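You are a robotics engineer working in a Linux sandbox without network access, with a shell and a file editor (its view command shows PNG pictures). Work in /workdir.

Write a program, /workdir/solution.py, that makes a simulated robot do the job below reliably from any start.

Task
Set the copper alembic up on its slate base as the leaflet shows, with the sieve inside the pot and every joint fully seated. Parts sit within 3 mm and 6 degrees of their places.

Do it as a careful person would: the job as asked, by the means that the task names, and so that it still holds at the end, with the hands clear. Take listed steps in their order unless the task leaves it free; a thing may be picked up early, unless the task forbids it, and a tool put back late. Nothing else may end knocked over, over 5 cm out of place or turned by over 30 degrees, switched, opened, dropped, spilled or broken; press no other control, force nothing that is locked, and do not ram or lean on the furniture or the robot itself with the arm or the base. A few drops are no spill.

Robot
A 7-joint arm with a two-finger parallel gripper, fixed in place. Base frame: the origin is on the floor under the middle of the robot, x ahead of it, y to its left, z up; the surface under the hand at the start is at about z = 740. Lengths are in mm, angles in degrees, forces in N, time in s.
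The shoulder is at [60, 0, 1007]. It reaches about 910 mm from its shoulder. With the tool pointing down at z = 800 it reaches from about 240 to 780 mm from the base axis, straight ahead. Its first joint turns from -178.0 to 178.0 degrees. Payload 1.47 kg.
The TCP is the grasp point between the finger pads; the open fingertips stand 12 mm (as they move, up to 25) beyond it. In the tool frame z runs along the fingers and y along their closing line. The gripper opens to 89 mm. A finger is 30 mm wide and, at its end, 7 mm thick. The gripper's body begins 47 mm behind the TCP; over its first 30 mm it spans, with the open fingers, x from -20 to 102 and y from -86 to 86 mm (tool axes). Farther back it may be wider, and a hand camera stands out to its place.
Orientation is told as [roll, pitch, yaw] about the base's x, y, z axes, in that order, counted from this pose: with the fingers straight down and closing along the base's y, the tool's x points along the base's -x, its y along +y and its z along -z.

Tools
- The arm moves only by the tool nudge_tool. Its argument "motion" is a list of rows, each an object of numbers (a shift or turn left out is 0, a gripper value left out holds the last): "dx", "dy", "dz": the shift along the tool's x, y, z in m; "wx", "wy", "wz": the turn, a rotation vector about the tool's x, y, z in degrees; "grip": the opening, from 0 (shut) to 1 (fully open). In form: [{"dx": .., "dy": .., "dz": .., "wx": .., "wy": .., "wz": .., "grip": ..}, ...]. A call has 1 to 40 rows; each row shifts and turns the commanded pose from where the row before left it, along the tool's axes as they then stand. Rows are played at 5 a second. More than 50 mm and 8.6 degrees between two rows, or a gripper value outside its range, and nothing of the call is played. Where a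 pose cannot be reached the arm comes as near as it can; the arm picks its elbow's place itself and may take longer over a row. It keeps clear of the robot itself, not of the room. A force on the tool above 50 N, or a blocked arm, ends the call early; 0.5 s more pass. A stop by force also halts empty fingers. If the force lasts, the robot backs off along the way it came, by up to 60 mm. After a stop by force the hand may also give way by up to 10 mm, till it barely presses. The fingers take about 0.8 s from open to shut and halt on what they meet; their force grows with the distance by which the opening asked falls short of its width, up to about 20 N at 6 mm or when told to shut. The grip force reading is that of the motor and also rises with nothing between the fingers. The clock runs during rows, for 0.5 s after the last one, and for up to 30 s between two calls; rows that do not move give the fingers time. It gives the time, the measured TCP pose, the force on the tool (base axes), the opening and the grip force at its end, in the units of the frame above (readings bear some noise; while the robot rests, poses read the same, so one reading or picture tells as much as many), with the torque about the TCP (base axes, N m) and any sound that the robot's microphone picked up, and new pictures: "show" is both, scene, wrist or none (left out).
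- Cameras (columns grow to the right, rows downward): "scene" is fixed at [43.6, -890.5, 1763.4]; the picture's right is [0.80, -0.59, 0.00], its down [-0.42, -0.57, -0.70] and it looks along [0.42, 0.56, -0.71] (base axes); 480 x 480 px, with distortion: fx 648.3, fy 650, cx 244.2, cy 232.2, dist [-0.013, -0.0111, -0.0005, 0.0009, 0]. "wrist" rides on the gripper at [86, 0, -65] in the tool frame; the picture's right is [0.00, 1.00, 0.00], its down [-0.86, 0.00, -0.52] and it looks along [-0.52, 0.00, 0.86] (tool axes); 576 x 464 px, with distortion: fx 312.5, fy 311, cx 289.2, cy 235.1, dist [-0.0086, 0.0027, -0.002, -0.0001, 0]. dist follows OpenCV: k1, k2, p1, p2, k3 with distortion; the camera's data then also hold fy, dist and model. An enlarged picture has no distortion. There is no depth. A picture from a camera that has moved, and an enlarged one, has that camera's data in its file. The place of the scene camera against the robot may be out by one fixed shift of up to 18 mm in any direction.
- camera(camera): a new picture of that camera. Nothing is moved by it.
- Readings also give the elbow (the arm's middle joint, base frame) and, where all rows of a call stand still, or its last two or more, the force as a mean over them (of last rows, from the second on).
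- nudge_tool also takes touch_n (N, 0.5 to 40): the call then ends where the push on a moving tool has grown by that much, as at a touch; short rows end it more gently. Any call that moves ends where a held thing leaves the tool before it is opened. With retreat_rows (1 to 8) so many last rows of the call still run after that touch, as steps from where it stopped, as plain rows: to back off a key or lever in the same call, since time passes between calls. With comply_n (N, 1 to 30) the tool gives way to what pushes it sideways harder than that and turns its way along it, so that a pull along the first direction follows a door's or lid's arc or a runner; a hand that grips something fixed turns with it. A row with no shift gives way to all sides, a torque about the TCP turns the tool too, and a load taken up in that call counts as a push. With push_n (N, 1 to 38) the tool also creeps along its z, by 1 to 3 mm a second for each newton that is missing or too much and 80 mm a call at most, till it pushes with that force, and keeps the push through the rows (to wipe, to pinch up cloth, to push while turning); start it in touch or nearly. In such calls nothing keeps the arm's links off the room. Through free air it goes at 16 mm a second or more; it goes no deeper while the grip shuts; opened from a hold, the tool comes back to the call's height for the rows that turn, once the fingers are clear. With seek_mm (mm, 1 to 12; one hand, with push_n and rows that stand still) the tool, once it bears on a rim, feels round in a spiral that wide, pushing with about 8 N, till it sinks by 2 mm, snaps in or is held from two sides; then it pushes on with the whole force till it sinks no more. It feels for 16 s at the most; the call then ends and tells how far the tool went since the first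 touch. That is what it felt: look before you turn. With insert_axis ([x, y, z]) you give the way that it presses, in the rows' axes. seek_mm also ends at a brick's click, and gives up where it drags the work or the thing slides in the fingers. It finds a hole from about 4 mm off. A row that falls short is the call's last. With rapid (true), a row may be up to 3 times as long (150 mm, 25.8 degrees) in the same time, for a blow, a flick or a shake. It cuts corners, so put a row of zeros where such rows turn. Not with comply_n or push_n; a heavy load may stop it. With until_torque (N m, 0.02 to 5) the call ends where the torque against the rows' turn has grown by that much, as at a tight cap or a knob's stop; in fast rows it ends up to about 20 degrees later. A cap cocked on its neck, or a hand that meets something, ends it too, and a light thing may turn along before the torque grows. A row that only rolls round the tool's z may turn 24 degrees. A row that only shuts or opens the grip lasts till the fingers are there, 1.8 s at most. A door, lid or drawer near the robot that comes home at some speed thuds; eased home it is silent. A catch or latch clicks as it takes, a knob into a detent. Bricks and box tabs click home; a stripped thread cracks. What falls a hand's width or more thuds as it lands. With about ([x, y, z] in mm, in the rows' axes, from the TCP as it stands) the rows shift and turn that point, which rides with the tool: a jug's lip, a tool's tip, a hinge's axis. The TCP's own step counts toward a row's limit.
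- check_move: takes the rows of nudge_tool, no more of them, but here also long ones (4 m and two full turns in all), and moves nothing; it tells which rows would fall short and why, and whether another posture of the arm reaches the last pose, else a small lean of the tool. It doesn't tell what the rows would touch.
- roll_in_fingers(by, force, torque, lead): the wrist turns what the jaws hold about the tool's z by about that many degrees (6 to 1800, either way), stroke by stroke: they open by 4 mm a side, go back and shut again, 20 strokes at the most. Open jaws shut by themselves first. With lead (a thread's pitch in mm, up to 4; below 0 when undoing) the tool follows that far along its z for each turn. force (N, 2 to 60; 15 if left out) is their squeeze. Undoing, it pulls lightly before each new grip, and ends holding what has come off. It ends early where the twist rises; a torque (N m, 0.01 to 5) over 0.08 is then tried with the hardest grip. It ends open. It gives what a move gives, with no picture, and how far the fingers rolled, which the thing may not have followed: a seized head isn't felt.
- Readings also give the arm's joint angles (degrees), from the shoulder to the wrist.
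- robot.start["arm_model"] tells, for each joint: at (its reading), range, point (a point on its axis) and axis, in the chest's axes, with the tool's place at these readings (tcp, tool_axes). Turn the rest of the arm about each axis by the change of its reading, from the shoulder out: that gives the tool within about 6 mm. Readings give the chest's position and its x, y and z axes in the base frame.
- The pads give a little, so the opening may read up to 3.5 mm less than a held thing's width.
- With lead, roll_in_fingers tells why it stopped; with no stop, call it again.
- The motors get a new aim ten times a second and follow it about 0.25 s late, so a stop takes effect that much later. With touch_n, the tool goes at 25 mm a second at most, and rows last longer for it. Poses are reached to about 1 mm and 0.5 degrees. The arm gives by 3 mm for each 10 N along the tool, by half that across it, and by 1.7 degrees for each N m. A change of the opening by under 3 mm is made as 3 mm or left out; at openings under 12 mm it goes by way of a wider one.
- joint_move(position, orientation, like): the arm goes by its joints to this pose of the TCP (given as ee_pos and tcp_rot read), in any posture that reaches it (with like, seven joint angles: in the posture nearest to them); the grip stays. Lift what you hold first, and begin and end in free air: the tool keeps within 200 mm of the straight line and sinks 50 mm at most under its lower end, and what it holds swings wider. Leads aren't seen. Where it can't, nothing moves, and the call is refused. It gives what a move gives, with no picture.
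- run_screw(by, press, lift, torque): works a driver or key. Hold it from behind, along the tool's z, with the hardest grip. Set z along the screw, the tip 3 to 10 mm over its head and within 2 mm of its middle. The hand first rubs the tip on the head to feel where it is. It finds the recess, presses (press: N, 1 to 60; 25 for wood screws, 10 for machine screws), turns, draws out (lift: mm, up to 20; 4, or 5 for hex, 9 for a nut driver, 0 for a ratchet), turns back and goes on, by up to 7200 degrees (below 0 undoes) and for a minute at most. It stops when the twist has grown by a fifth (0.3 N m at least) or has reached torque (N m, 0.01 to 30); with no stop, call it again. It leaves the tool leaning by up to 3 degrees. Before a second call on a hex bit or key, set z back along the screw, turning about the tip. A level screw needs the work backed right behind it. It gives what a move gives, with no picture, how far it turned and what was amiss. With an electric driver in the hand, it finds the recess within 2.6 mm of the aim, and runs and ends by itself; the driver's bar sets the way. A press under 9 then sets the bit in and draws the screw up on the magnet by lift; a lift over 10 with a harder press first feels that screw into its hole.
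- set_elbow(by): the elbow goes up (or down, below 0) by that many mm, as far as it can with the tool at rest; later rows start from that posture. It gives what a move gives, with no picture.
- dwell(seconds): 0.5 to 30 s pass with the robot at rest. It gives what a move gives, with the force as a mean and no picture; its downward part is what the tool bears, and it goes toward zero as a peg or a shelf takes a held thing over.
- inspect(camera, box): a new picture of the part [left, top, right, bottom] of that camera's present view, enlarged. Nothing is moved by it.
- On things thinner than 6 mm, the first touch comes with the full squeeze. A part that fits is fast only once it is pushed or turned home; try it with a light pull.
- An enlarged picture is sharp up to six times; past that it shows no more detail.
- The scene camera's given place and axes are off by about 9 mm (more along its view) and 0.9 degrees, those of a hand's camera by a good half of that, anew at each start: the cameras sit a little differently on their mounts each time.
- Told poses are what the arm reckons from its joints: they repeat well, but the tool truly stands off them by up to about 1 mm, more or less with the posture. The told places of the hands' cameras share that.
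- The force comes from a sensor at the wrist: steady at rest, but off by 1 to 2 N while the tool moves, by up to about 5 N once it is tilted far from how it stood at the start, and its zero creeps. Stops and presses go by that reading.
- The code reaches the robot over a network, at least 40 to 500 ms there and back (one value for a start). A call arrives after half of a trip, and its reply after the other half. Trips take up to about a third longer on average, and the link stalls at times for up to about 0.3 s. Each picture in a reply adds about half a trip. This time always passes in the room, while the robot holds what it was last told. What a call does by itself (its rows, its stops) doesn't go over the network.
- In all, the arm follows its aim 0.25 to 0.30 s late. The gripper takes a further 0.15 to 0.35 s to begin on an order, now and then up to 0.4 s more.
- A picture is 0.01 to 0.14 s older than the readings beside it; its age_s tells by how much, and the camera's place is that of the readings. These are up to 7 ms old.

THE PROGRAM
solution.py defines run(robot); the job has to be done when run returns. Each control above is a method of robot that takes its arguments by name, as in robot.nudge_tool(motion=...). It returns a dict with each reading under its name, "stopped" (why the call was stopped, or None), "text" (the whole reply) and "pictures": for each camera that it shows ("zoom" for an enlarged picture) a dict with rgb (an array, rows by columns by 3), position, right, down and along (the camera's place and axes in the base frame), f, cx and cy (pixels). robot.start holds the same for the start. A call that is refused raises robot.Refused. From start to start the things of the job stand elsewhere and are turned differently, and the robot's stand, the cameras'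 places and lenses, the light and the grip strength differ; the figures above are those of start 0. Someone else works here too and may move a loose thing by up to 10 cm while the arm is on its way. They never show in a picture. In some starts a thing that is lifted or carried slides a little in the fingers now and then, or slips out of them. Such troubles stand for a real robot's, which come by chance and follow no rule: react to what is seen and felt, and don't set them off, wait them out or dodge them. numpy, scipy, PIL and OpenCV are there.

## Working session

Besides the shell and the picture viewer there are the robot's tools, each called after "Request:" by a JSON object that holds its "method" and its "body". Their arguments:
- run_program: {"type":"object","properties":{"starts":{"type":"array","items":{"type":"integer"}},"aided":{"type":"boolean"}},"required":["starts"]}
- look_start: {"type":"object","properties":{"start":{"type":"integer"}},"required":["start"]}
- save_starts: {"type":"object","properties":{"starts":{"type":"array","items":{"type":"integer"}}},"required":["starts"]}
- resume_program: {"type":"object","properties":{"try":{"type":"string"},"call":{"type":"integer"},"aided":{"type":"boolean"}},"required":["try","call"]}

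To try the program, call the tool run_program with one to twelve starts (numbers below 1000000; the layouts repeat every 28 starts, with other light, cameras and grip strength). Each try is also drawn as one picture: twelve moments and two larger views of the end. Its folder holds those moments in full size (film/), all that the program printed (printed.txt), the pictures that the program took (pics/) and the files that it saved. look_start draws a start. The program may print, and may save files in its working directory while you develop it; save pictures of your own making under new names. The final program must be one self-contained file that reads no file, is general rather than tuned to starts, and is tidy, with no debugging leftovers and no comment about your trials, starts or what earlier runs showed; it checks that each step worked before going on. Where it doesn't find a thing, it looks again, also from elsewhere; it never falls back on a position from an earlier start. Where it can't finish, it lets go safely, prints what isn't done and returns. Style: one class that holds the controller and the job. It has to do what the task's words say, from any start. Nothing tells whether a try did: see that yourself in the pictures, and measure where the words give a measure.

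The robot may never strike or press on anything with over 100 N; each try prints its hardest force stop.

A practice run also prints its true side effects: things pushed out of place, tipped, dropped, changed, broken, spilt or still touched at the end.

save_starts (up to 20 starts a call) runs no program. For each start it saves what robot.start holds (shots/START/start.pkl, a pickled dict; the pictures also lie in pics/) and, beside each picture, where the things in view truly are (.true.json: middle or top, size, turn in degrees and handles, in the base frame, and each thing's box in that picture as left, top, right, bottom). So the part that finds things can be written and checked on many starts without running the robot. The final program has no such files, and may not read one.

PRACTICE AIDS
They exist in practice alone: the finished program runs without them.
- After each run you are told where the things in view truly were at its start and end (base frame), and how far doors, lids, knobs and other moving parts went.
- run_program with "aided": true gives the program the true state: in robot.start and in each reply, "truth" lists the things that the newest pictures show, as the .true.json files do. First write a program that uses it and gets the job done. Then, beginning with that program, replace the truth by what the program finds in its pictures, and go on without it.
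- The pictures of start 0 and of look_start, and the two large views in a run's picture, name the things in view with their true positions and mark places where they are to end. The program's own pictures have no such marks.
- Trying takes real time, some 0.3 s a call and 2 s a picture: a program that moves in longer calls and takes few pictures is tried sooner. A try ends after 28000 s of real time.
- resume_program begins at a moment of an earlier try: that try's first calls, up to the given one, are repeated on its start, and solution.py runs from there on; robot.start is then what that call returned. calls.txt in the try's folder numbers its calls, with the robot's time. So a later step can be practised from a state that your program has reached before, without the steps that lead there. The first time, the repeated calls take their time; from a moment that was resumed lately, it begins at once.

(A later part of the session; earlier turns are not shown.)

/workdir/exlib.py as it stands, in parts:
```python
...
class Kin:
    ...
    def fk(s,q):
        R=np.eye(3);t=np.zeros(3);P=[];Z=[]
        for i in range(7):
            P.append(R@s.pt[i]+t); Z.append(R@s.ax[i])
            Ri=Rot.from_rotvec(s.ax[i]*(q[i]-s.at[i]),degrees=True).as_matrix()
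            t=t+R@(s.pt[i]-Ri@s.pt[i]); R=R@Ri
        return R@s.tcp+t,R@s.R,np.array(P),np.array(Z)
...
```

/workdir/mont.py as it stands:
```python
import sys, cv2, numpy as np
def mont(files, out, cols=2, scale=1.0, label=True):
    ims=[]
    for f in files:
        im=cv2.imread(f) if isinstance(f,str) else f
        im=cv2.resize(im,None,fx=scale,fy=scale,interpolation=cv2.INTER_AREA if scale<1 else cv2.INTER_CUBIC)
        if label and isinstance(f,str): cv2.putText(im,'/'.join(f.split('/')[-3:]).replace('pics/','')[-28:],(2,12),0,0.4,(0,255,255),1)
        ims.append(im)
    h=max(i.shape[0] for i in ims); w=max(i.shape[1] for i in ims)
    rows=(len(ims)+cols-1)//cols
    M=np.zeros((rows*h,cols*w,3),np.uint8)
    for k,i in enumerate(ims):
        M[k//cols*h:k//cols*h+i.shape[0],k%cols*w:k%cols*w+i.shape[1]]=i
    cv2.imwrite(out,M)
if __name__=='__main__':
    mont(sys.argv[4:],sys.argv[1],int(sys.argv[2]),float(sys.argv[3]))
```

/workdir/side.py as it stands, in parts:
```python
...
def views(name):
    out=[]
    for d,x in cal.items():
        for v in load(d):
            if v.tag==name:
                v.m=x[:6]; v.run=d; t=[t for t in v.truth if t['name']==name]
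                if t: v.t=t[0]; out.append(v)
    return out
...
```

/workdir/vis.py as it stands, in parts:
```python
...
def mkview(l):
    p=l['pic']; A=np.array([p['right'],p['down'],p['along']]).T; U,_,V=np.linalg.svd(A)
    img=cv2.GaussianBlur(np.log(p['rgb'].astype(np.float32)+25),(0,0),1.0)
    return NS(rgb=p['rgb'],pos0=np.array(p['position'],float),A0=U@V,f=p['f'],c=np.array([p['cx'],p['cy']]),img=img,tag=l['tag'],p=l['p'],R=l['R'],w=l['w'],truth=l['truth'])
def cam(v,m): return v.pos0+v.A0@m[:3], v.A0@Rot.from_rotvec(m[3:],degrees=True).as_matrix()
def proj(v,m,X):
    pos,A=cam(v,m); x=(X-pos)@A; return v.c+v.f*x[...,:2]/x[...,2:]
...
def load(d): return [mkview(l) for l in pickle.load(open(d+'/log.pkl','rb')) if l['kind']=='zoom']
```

View /workdir/tmp/a.png

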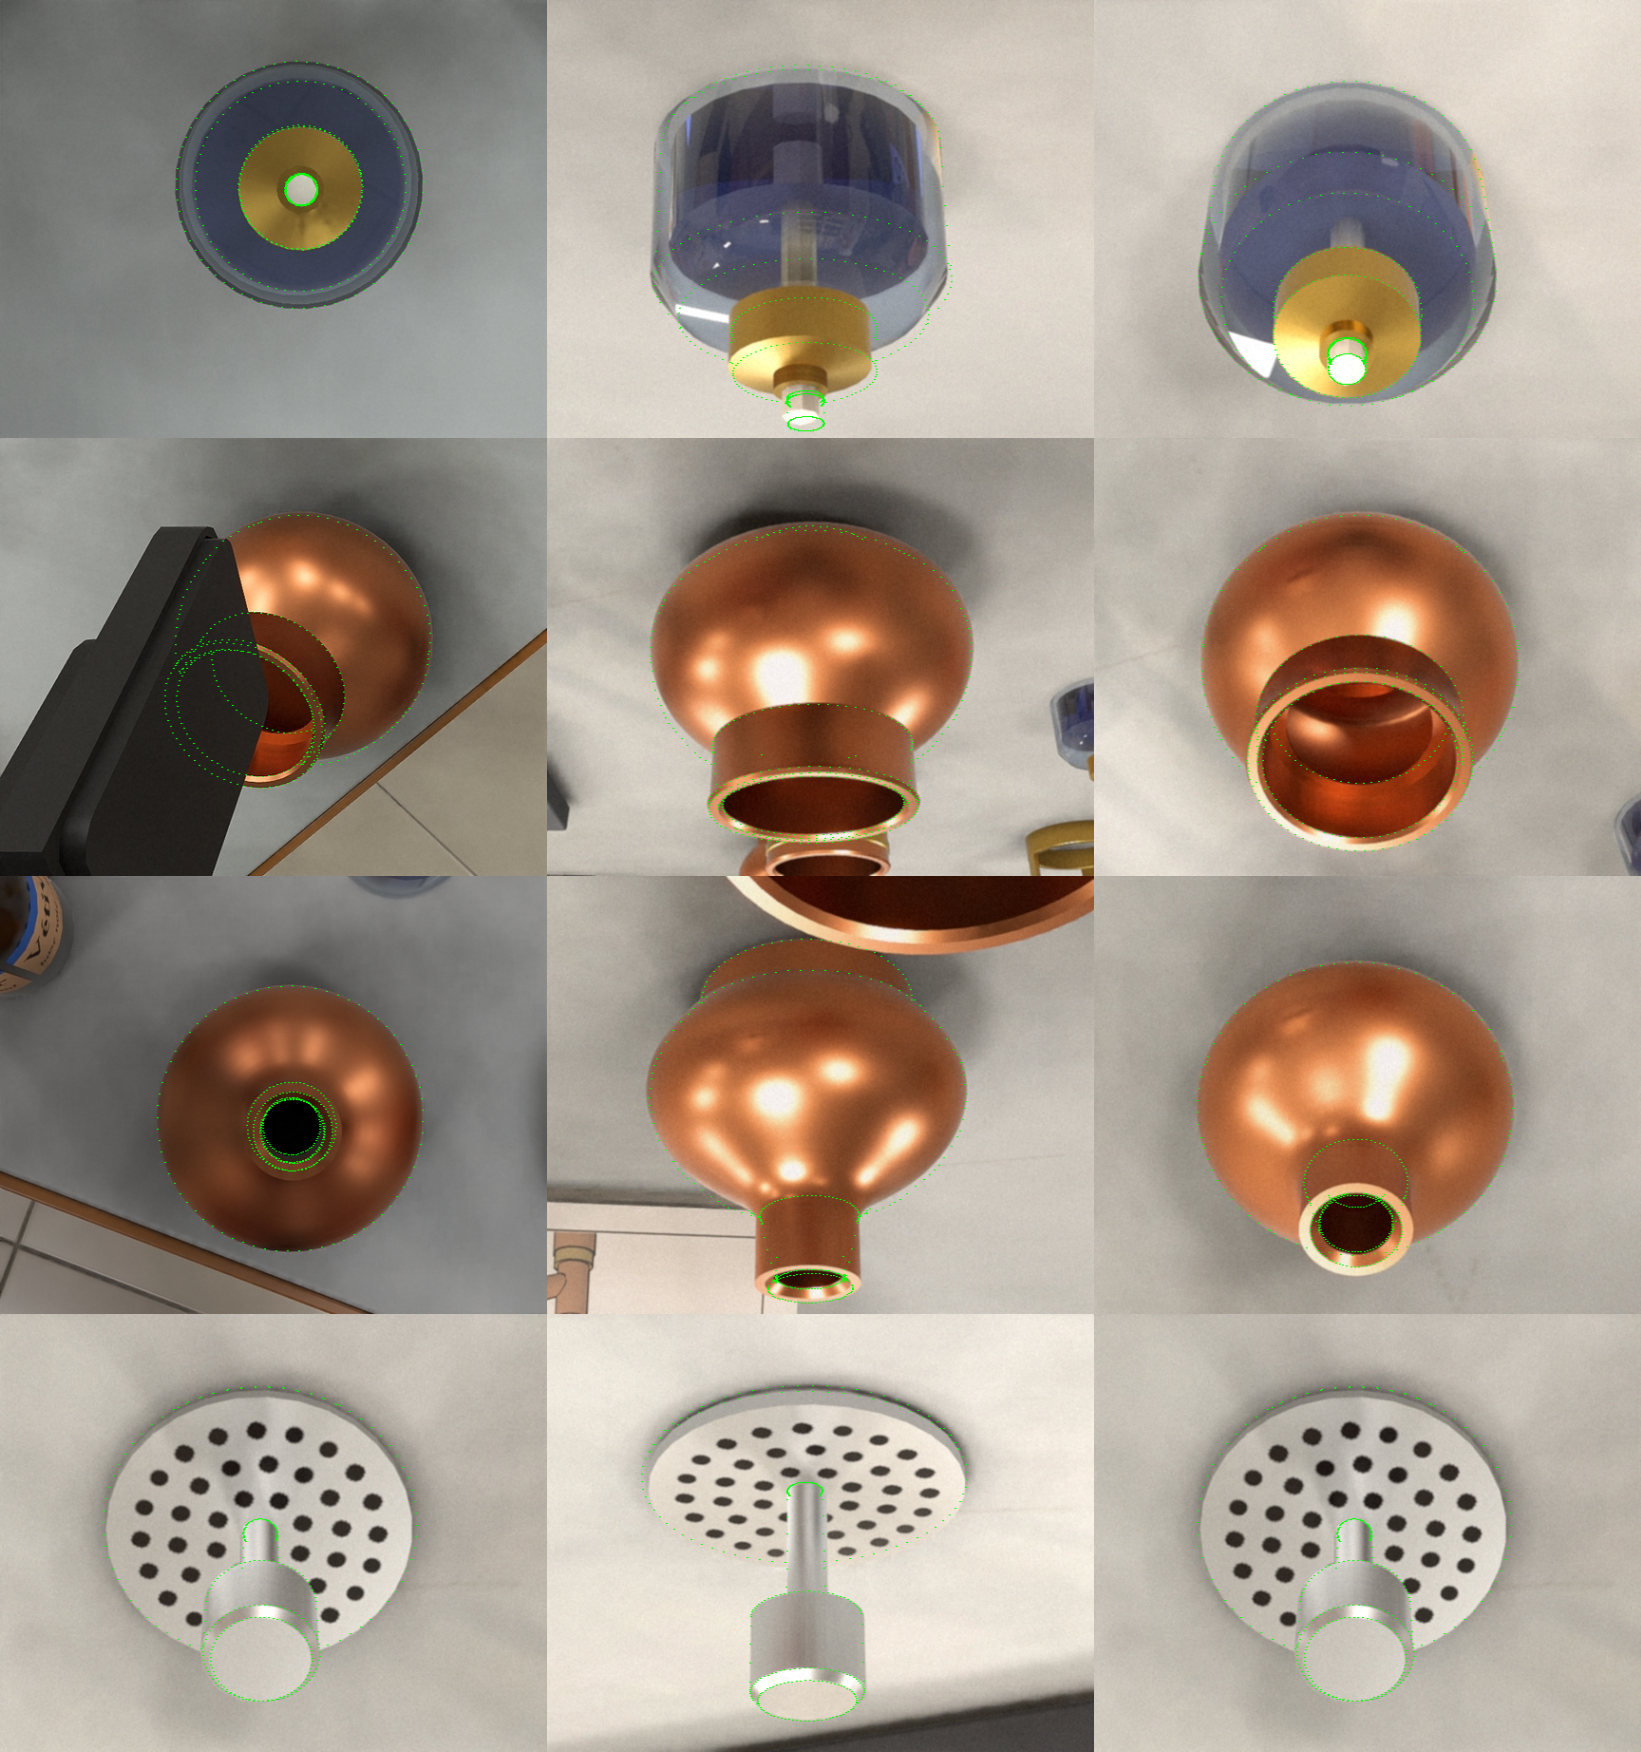

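```bash
cd /workdir; cat > t2.py <<'EOF'
import json,glob,pickle,numpy as np
seen={}
def add(s,things):
    for t in things: seen.setdefault(s,{})[t['name']]=t
for s in range(40):
    for c in ('scene','wrist'): add(s,json.load(open(f'shots/{s}/pics/000_{c}.true.json'))['things'])
for s in (16,27,20):
    for l in pickle.load(open(f'runs/007_start{s}/log.pkl','rb')): add(s,l['truth'])
out={}
for s,T in seen.items():
    b=T['swan neck']; a=np.radians(b['yaw']); R=np.array([[np.cos(a),-np.sin(a)],[np.sin(a),np.cos(a)]]); o=np.array(b['centre'][:2])-R@[250,55]
    for n,t in T.items():
        if any(k in n for k in ('burner','receiver','stove','stand','copper','sieve','dome','cooling','neck','thermo','slate')) and 'leaf' not in n: continue
        out.setdefault(n,[]).append((s,*(R.T@(np.array(t['centre'][:2])-o)).round().tolist(),t['yaw']-b['yaw'],t['size'],t['foot_top_z'],t['tilt']))
for n,v in out.items(): print(n,len(v),v[:12] if 'leaf' in n else v[:2])
EOF
python3 t2.py
cat > t3.py <<'EOF'
from vis import *
from mont import mont
import json
ims=[]
for s in (4,9,3,24):
    d=pickle.load(open(f'shots/{s}/start.pkl','rb')); p=d['pictures']['scene']
    T={t['name']:t for t in json.load(open(f'shots/{s}/pics/000_scene.true.json'))['things']}
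    b=T['swan neck']; F=Rot.from_euler('z',b['yaw'],degrees=True).as_matrix(); o=np.array(b['centre'])-F@[250,55,0]; o[2]=740
    v=mkview(dict(pic=p,tag='',p=0,R=0,w=0,truth=0))
    x,y=np.meshgrid(np.arange(-700,450,1.5),np.arange(480,-260,-1.5)); X=np.stack([x,y,0*x],-1)@F.T+o
    im=cv2.remap(v.rgb[...,::-1].copy(),proj(v,np.zeros(6),X).astype(np.float32),None,cv2.INTER_CUBIC)
    for a in range(-700,450,100):
        for c in range(-200,480,100): cv2.circle(im,(int((a+700)/1.5),int((480-c)/1.5)),4 if a==0 and c==0 else 2,(255,0,0),-1)
    ims.append(im)
mont(ims,'tmp/a.png',2)
EOF
python3 t3.py
```

```text
blue capped bottle 22 [(0, -464.0, -140.0, 0.0, [32.0, 32.0, 73.0], [740.0, 813.0], 0), (4, -464.0, -140.0, 0.0, [32.0, 32.0, 73.0], [740.0, 813.0], 0)]
pink capped bottle 22 [(0, -464.0, -76.0, 0.0, [32.0, 32.0, 73.0], [740.0, 813.0], 0), (4, -464.0, -76.0, 0.0, [32.0, 32.0, 73.0], [740.0, 813.0], 0)]
orange capped bottle 18 [(0, -527.0, -140.0, 0.0, [32.0, 32.0, 73.0], [740.0, 813.0], 0), (4, -527.0, -140.0, 0.0, [32.0, 32.0, 73.0], [740.0, 813.0], 0)]
alembic leaflet 11 [(2, -75.0, 318.0, 0.0, [420.0, 193.0, 265.0], [740.0, 1005.0], 0), (11, -5.0, 315.0, 7.0, [420.0, 193.0, 265.0], [740.0, 1005.0], 0), (16, -20.0, 291.0, 1.0, [420.0, 193.0, 265.0], [740.0, 1005.0], 0), (20, 10.0, 309.0, -1.0, [420.0, 193.0, 265.0], [740.0, 1005.0], 0), (25, -63.0, 313.0, 7.0, [420.0, 193.0, 265.0], [740.0, 1005.0], 0), (27, -42.0, 310.0, -1.0, [420.0, 193.0, 265.0], [740.0, 1005.0], 0), (29, -70.0, 319.0, 14.0, [420.0, 193.0, 265.0], [740.0, 1005.0], 0), (30, -75.0, 318.0, 0.0, [420.0, 193.0, 265.0], [740.0, 1005.0], 0), (32, 63.0, 317.0, -1.0, [420.0, 193.0, 265.0], [740.0, 1005.0], 0), (36, -103.0, 310.0, 0.0, [420.0, 193.0, 265.0], [740.0, 1005.0], 0), (37, -32.0, 320.0, -6.0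, [420.0, 193.0, 265.0], [740.0, 1005.0], 0)]
black capped bottle 11 [(5, -526.0, -77.0, 0.0, [32.0, 32.0, 73.0], [740.0, 813.0], 0), (8, -527.0, -76.0, 0.0, [32.0, 32.0, 73.0], [740.0, 813.0], 0)]
white capped bottle 3 [(15, -590.0, -140.0, 0.0, [32.0, 32.0, 73.0], [740.0, 813.0], 0), (17, -590.0, -140.0, 0.0, [32.0, 32.0, 73.0], [740.0, 813.0], 0)]
coffee bean jar 3 [(20, -490.0, 5.0, 0.0, [45.0, 45.0, 40.0], [740.0, 780.0], 0), (27, -490.0, 5.0, 0.0, [45.0, 45.0, 40.0], [740.0, 780.0], 0)]
```

View /workdir/tmp/a.png

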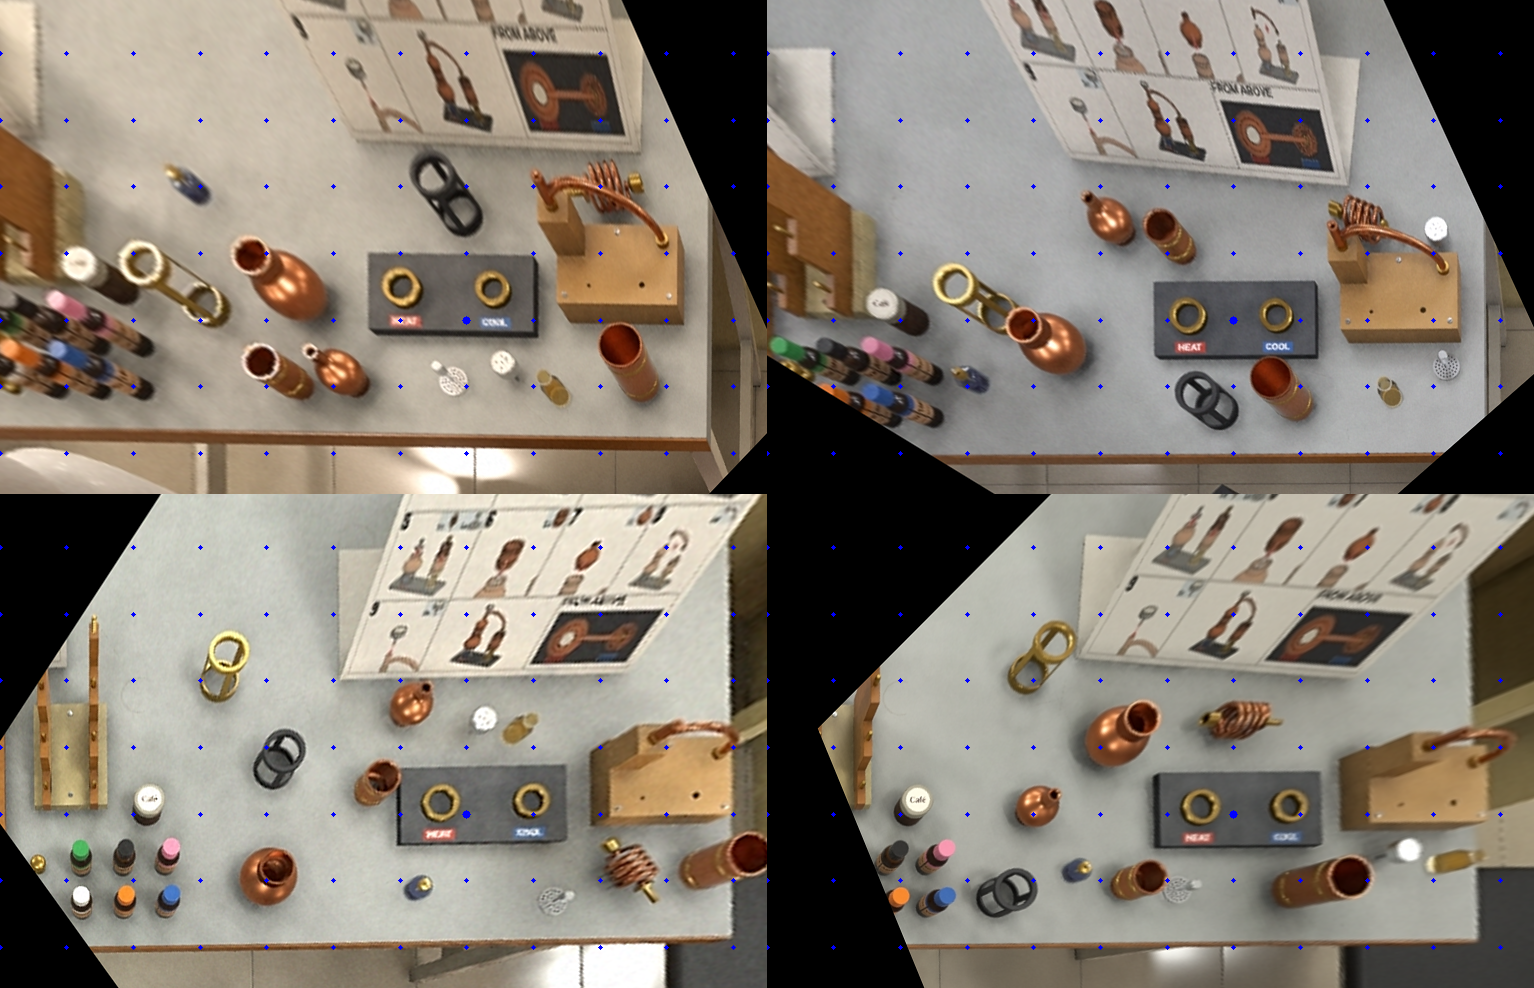

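```bash
cd /workdir; cat > t4.py <<'EOF'
from side import *
def ortho(v,c,F,hw,hh,k,lab=10):
    a=np.arange(-hw*k,hw*k)/k; b=-np.arange(-hh*k,hh*k)/k
    X=c+a[None,:,None]*F[:,0]+b[:,None,None]*F[:,1]
    im=cv2.remap(v.rgb[...,::-1].copy(),proj(v,v.m,X).astype(np.float32),None,cv2.INTER_CUBIC)
    im=(255*(im/255.)**0.7).astype(np.uint8)
    for r in range(-hw//10*10,hw,10):
        for z in range(-hh//10*10,hh,10): cv2.circle(im,(int((r+hw)*k),int((hh-z)*k)),3 if r==z==0 else 1,(255,0,0),-1)
    print(v.tag,(F.T@(cam(v,v.m)[0]-c)).round())
    return im
if __name__=='__main__':
    ims=[]
    for v in [views('cooling bucket')[0],views('copper pot')[2]]: ims.append(ortho(v,np.r_[v.t['centre'][:2],749 if 'buck' in v.tag else 790],np.eye(3),45,30,8))
    for v in views('cooling coil')[0:7:6]: ims.append(ortho(v,np.array(v.t['centre']),Rot.from_euler('z',v.t['yaw'],degrees=True).as_matrix(),66,44,5.45))
    V=views('swan neck'); print(len(V))
    for v in V[:1]:
        F=Rot.from_euler('z',v.t['yaw'],degrees=True).as_matrix(); ims.append(ortho(v,np.r_[v.t['centre'][:2],770]+F@[0,-20,0],F,105,70,3.42))
    v=V[-1]; F=Rot.from_euler('z',v.t['yaw'],degrees=True).as_matrix()[:,[0,2,1]]; ims.append(ortho(v,np.r_[v.t['centre'][:2],800],F,90,60,4))
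    mont(ims,'tmp/a.png',2)
EOF
python3 t4.py
```

```text
cooling bucket [  7.   3. 235.]
copper pot [  5.  12. 185.]
cooling coil [  6.   5. 209.]
cooling coil [  4.  12. 202.]
7
swan neck [  3.  30. 301.]
swan neck [ -99.   98. -146.]
```

View /workdir/tmp/a.png

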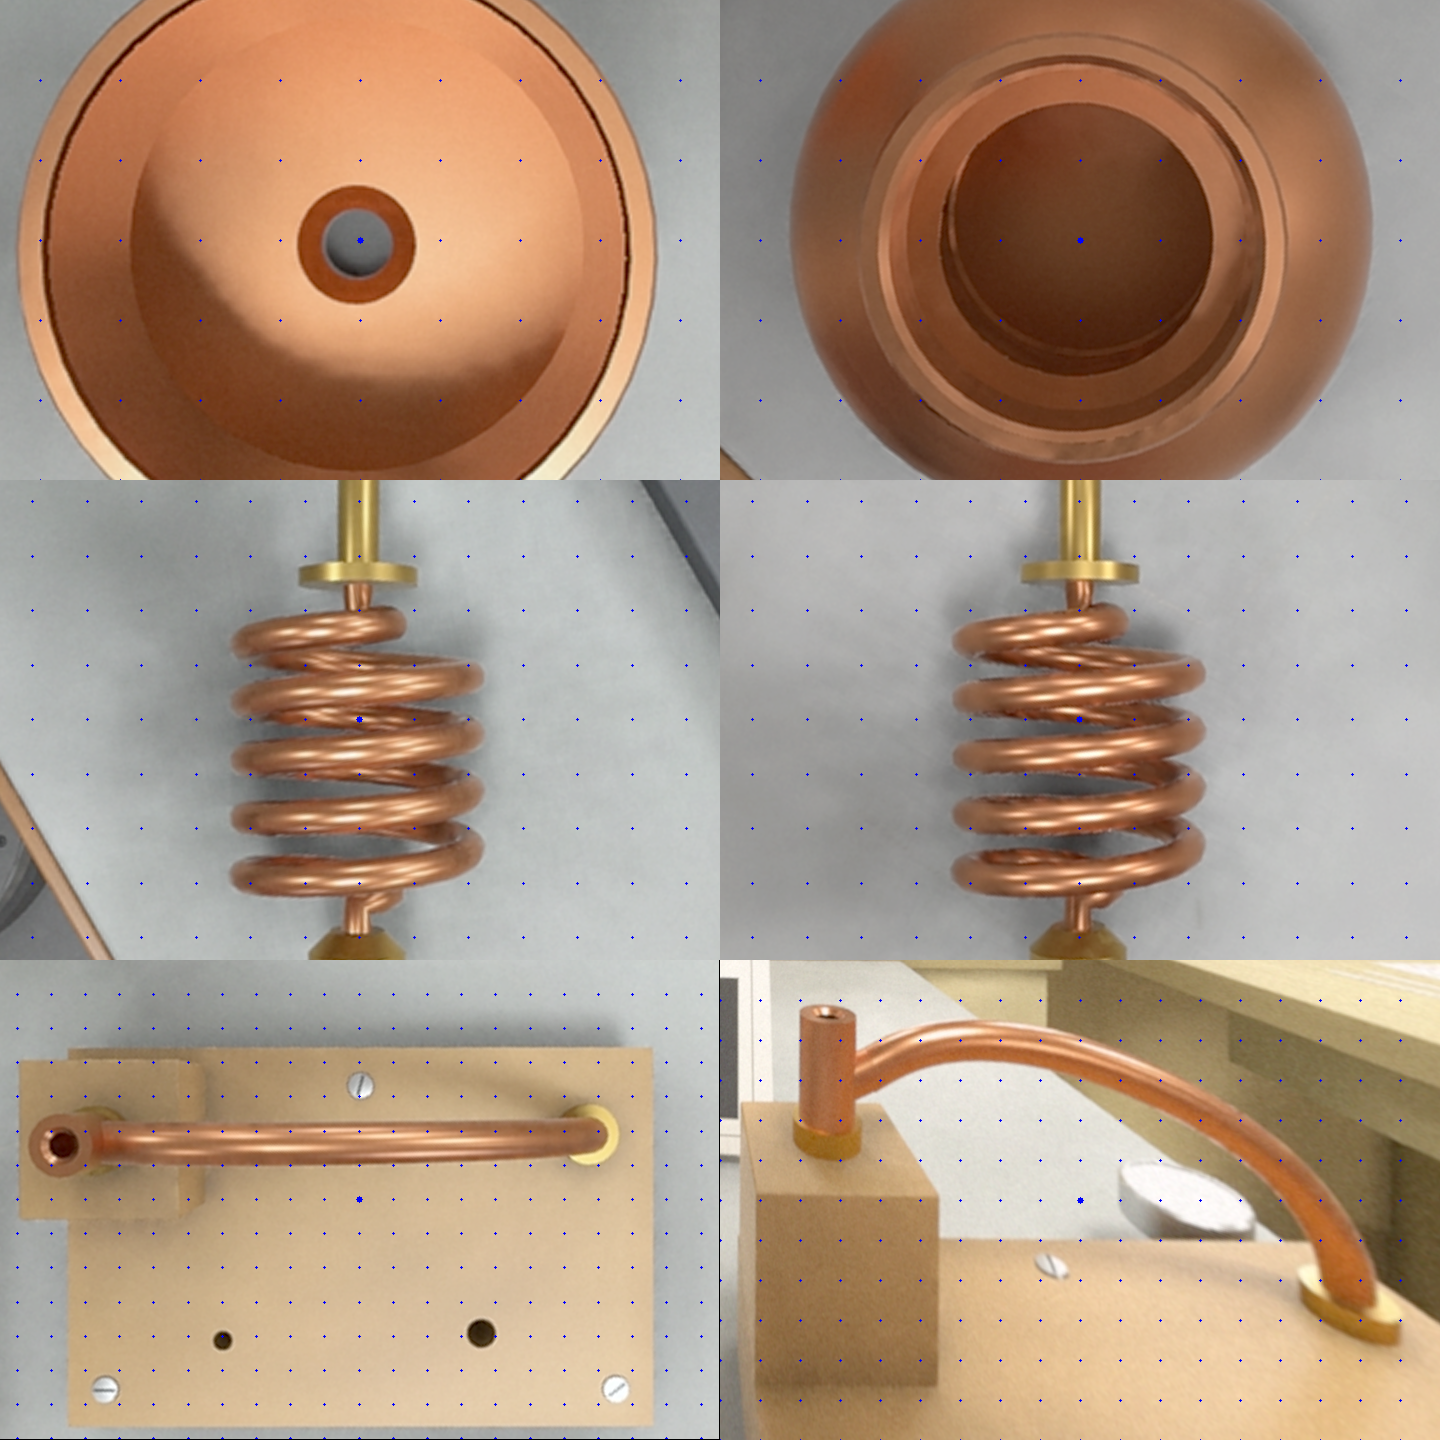

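```bash
cd /workdir; cat > t5.py <<'EOF'
from vis import *
from exlib import Kin
from mont import mont
import itertools
st=pickle.load(open('shots/0/start.pkl','rb')); k=Kin(st)
L=pickle.load(open('runs/006_start0/log.pkl','rb'))
def tip(w): return np.sqrt(55**2-(w/2-9)**2)-30
def boxes(w):
    e=tip(w);h=w/2; B=[]
    for a,b,c,d in [(h,h+8,e-14,e),(h,h+15,e-42,e-14),(h-2,h+28,e-62,e-42),(h-2,max(h+42,62),-82,e-60)]:
        B+=[(-16,16,a,b,c,d),(-16,16,-b,-a,c,d)]
    return B+[(-24,24,-56,56,-80,-47),(-38,38,-56,56,-150,-80),(68,104,-18,18,-90,-47),(30,80,-8,8,-130,-75),(-64,-30,-20,20,-125,-75)]
ims=[]
for i in (2,3,9,5,7):
    l=L[i+2] ; 
for l in L:
    if l['kind']=='scene' or (l['kind']=='wrist' and l['w']>80): continue
    v=mkview(l); m=np.zeros(6)
    if l['kind']=='zoom': m[:2]=[0,0]
    im=cv2.resize(v.rgb[...,::-1].copy(),None,fx=1.2,fy=1.2); im=(255*(im/255.)**0.7).astype(np.uint8)
    for b in boxes(l['w'])[:6 if l['kind']=='wrist' else 99]:
        X=np.array(list(itertools.product(b[:2],b[2:4],b[4:])))@l['R'].T+l['p']
        cv2.polylines(im,[cv2.convexHull((proj(v,m,X)*1.2).astype(np.int32))],True,(0,255,0))
    if l['kind']=='zoom':
        p,R,P,Z=k.fk(l['q']); c=p-R[:,2]*247
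        for a,b,r in [(p-R[:,2]*150,c,40),(c,P[5],42),(P[5]-Z[5]*55,P[5]+Z[5]*55,42),(P[5],P[3],55)]:
            for t in np.linspace(0,1,4):
                X=a+(b-a)*t; cv2.circle(im,(proj(v,m,X)*1.2).astype(int),int(1.2*v.f*r/np.linalg.norm(X-v.pos0)),(0,0,255))
    ims.append(im)
print(len(ims)); mont([ims[i] for i in (0,1,2,-1,3,5)],'tmp/a.png',3,0.8)
EOF
python3 t5.py
```

```text
8
```

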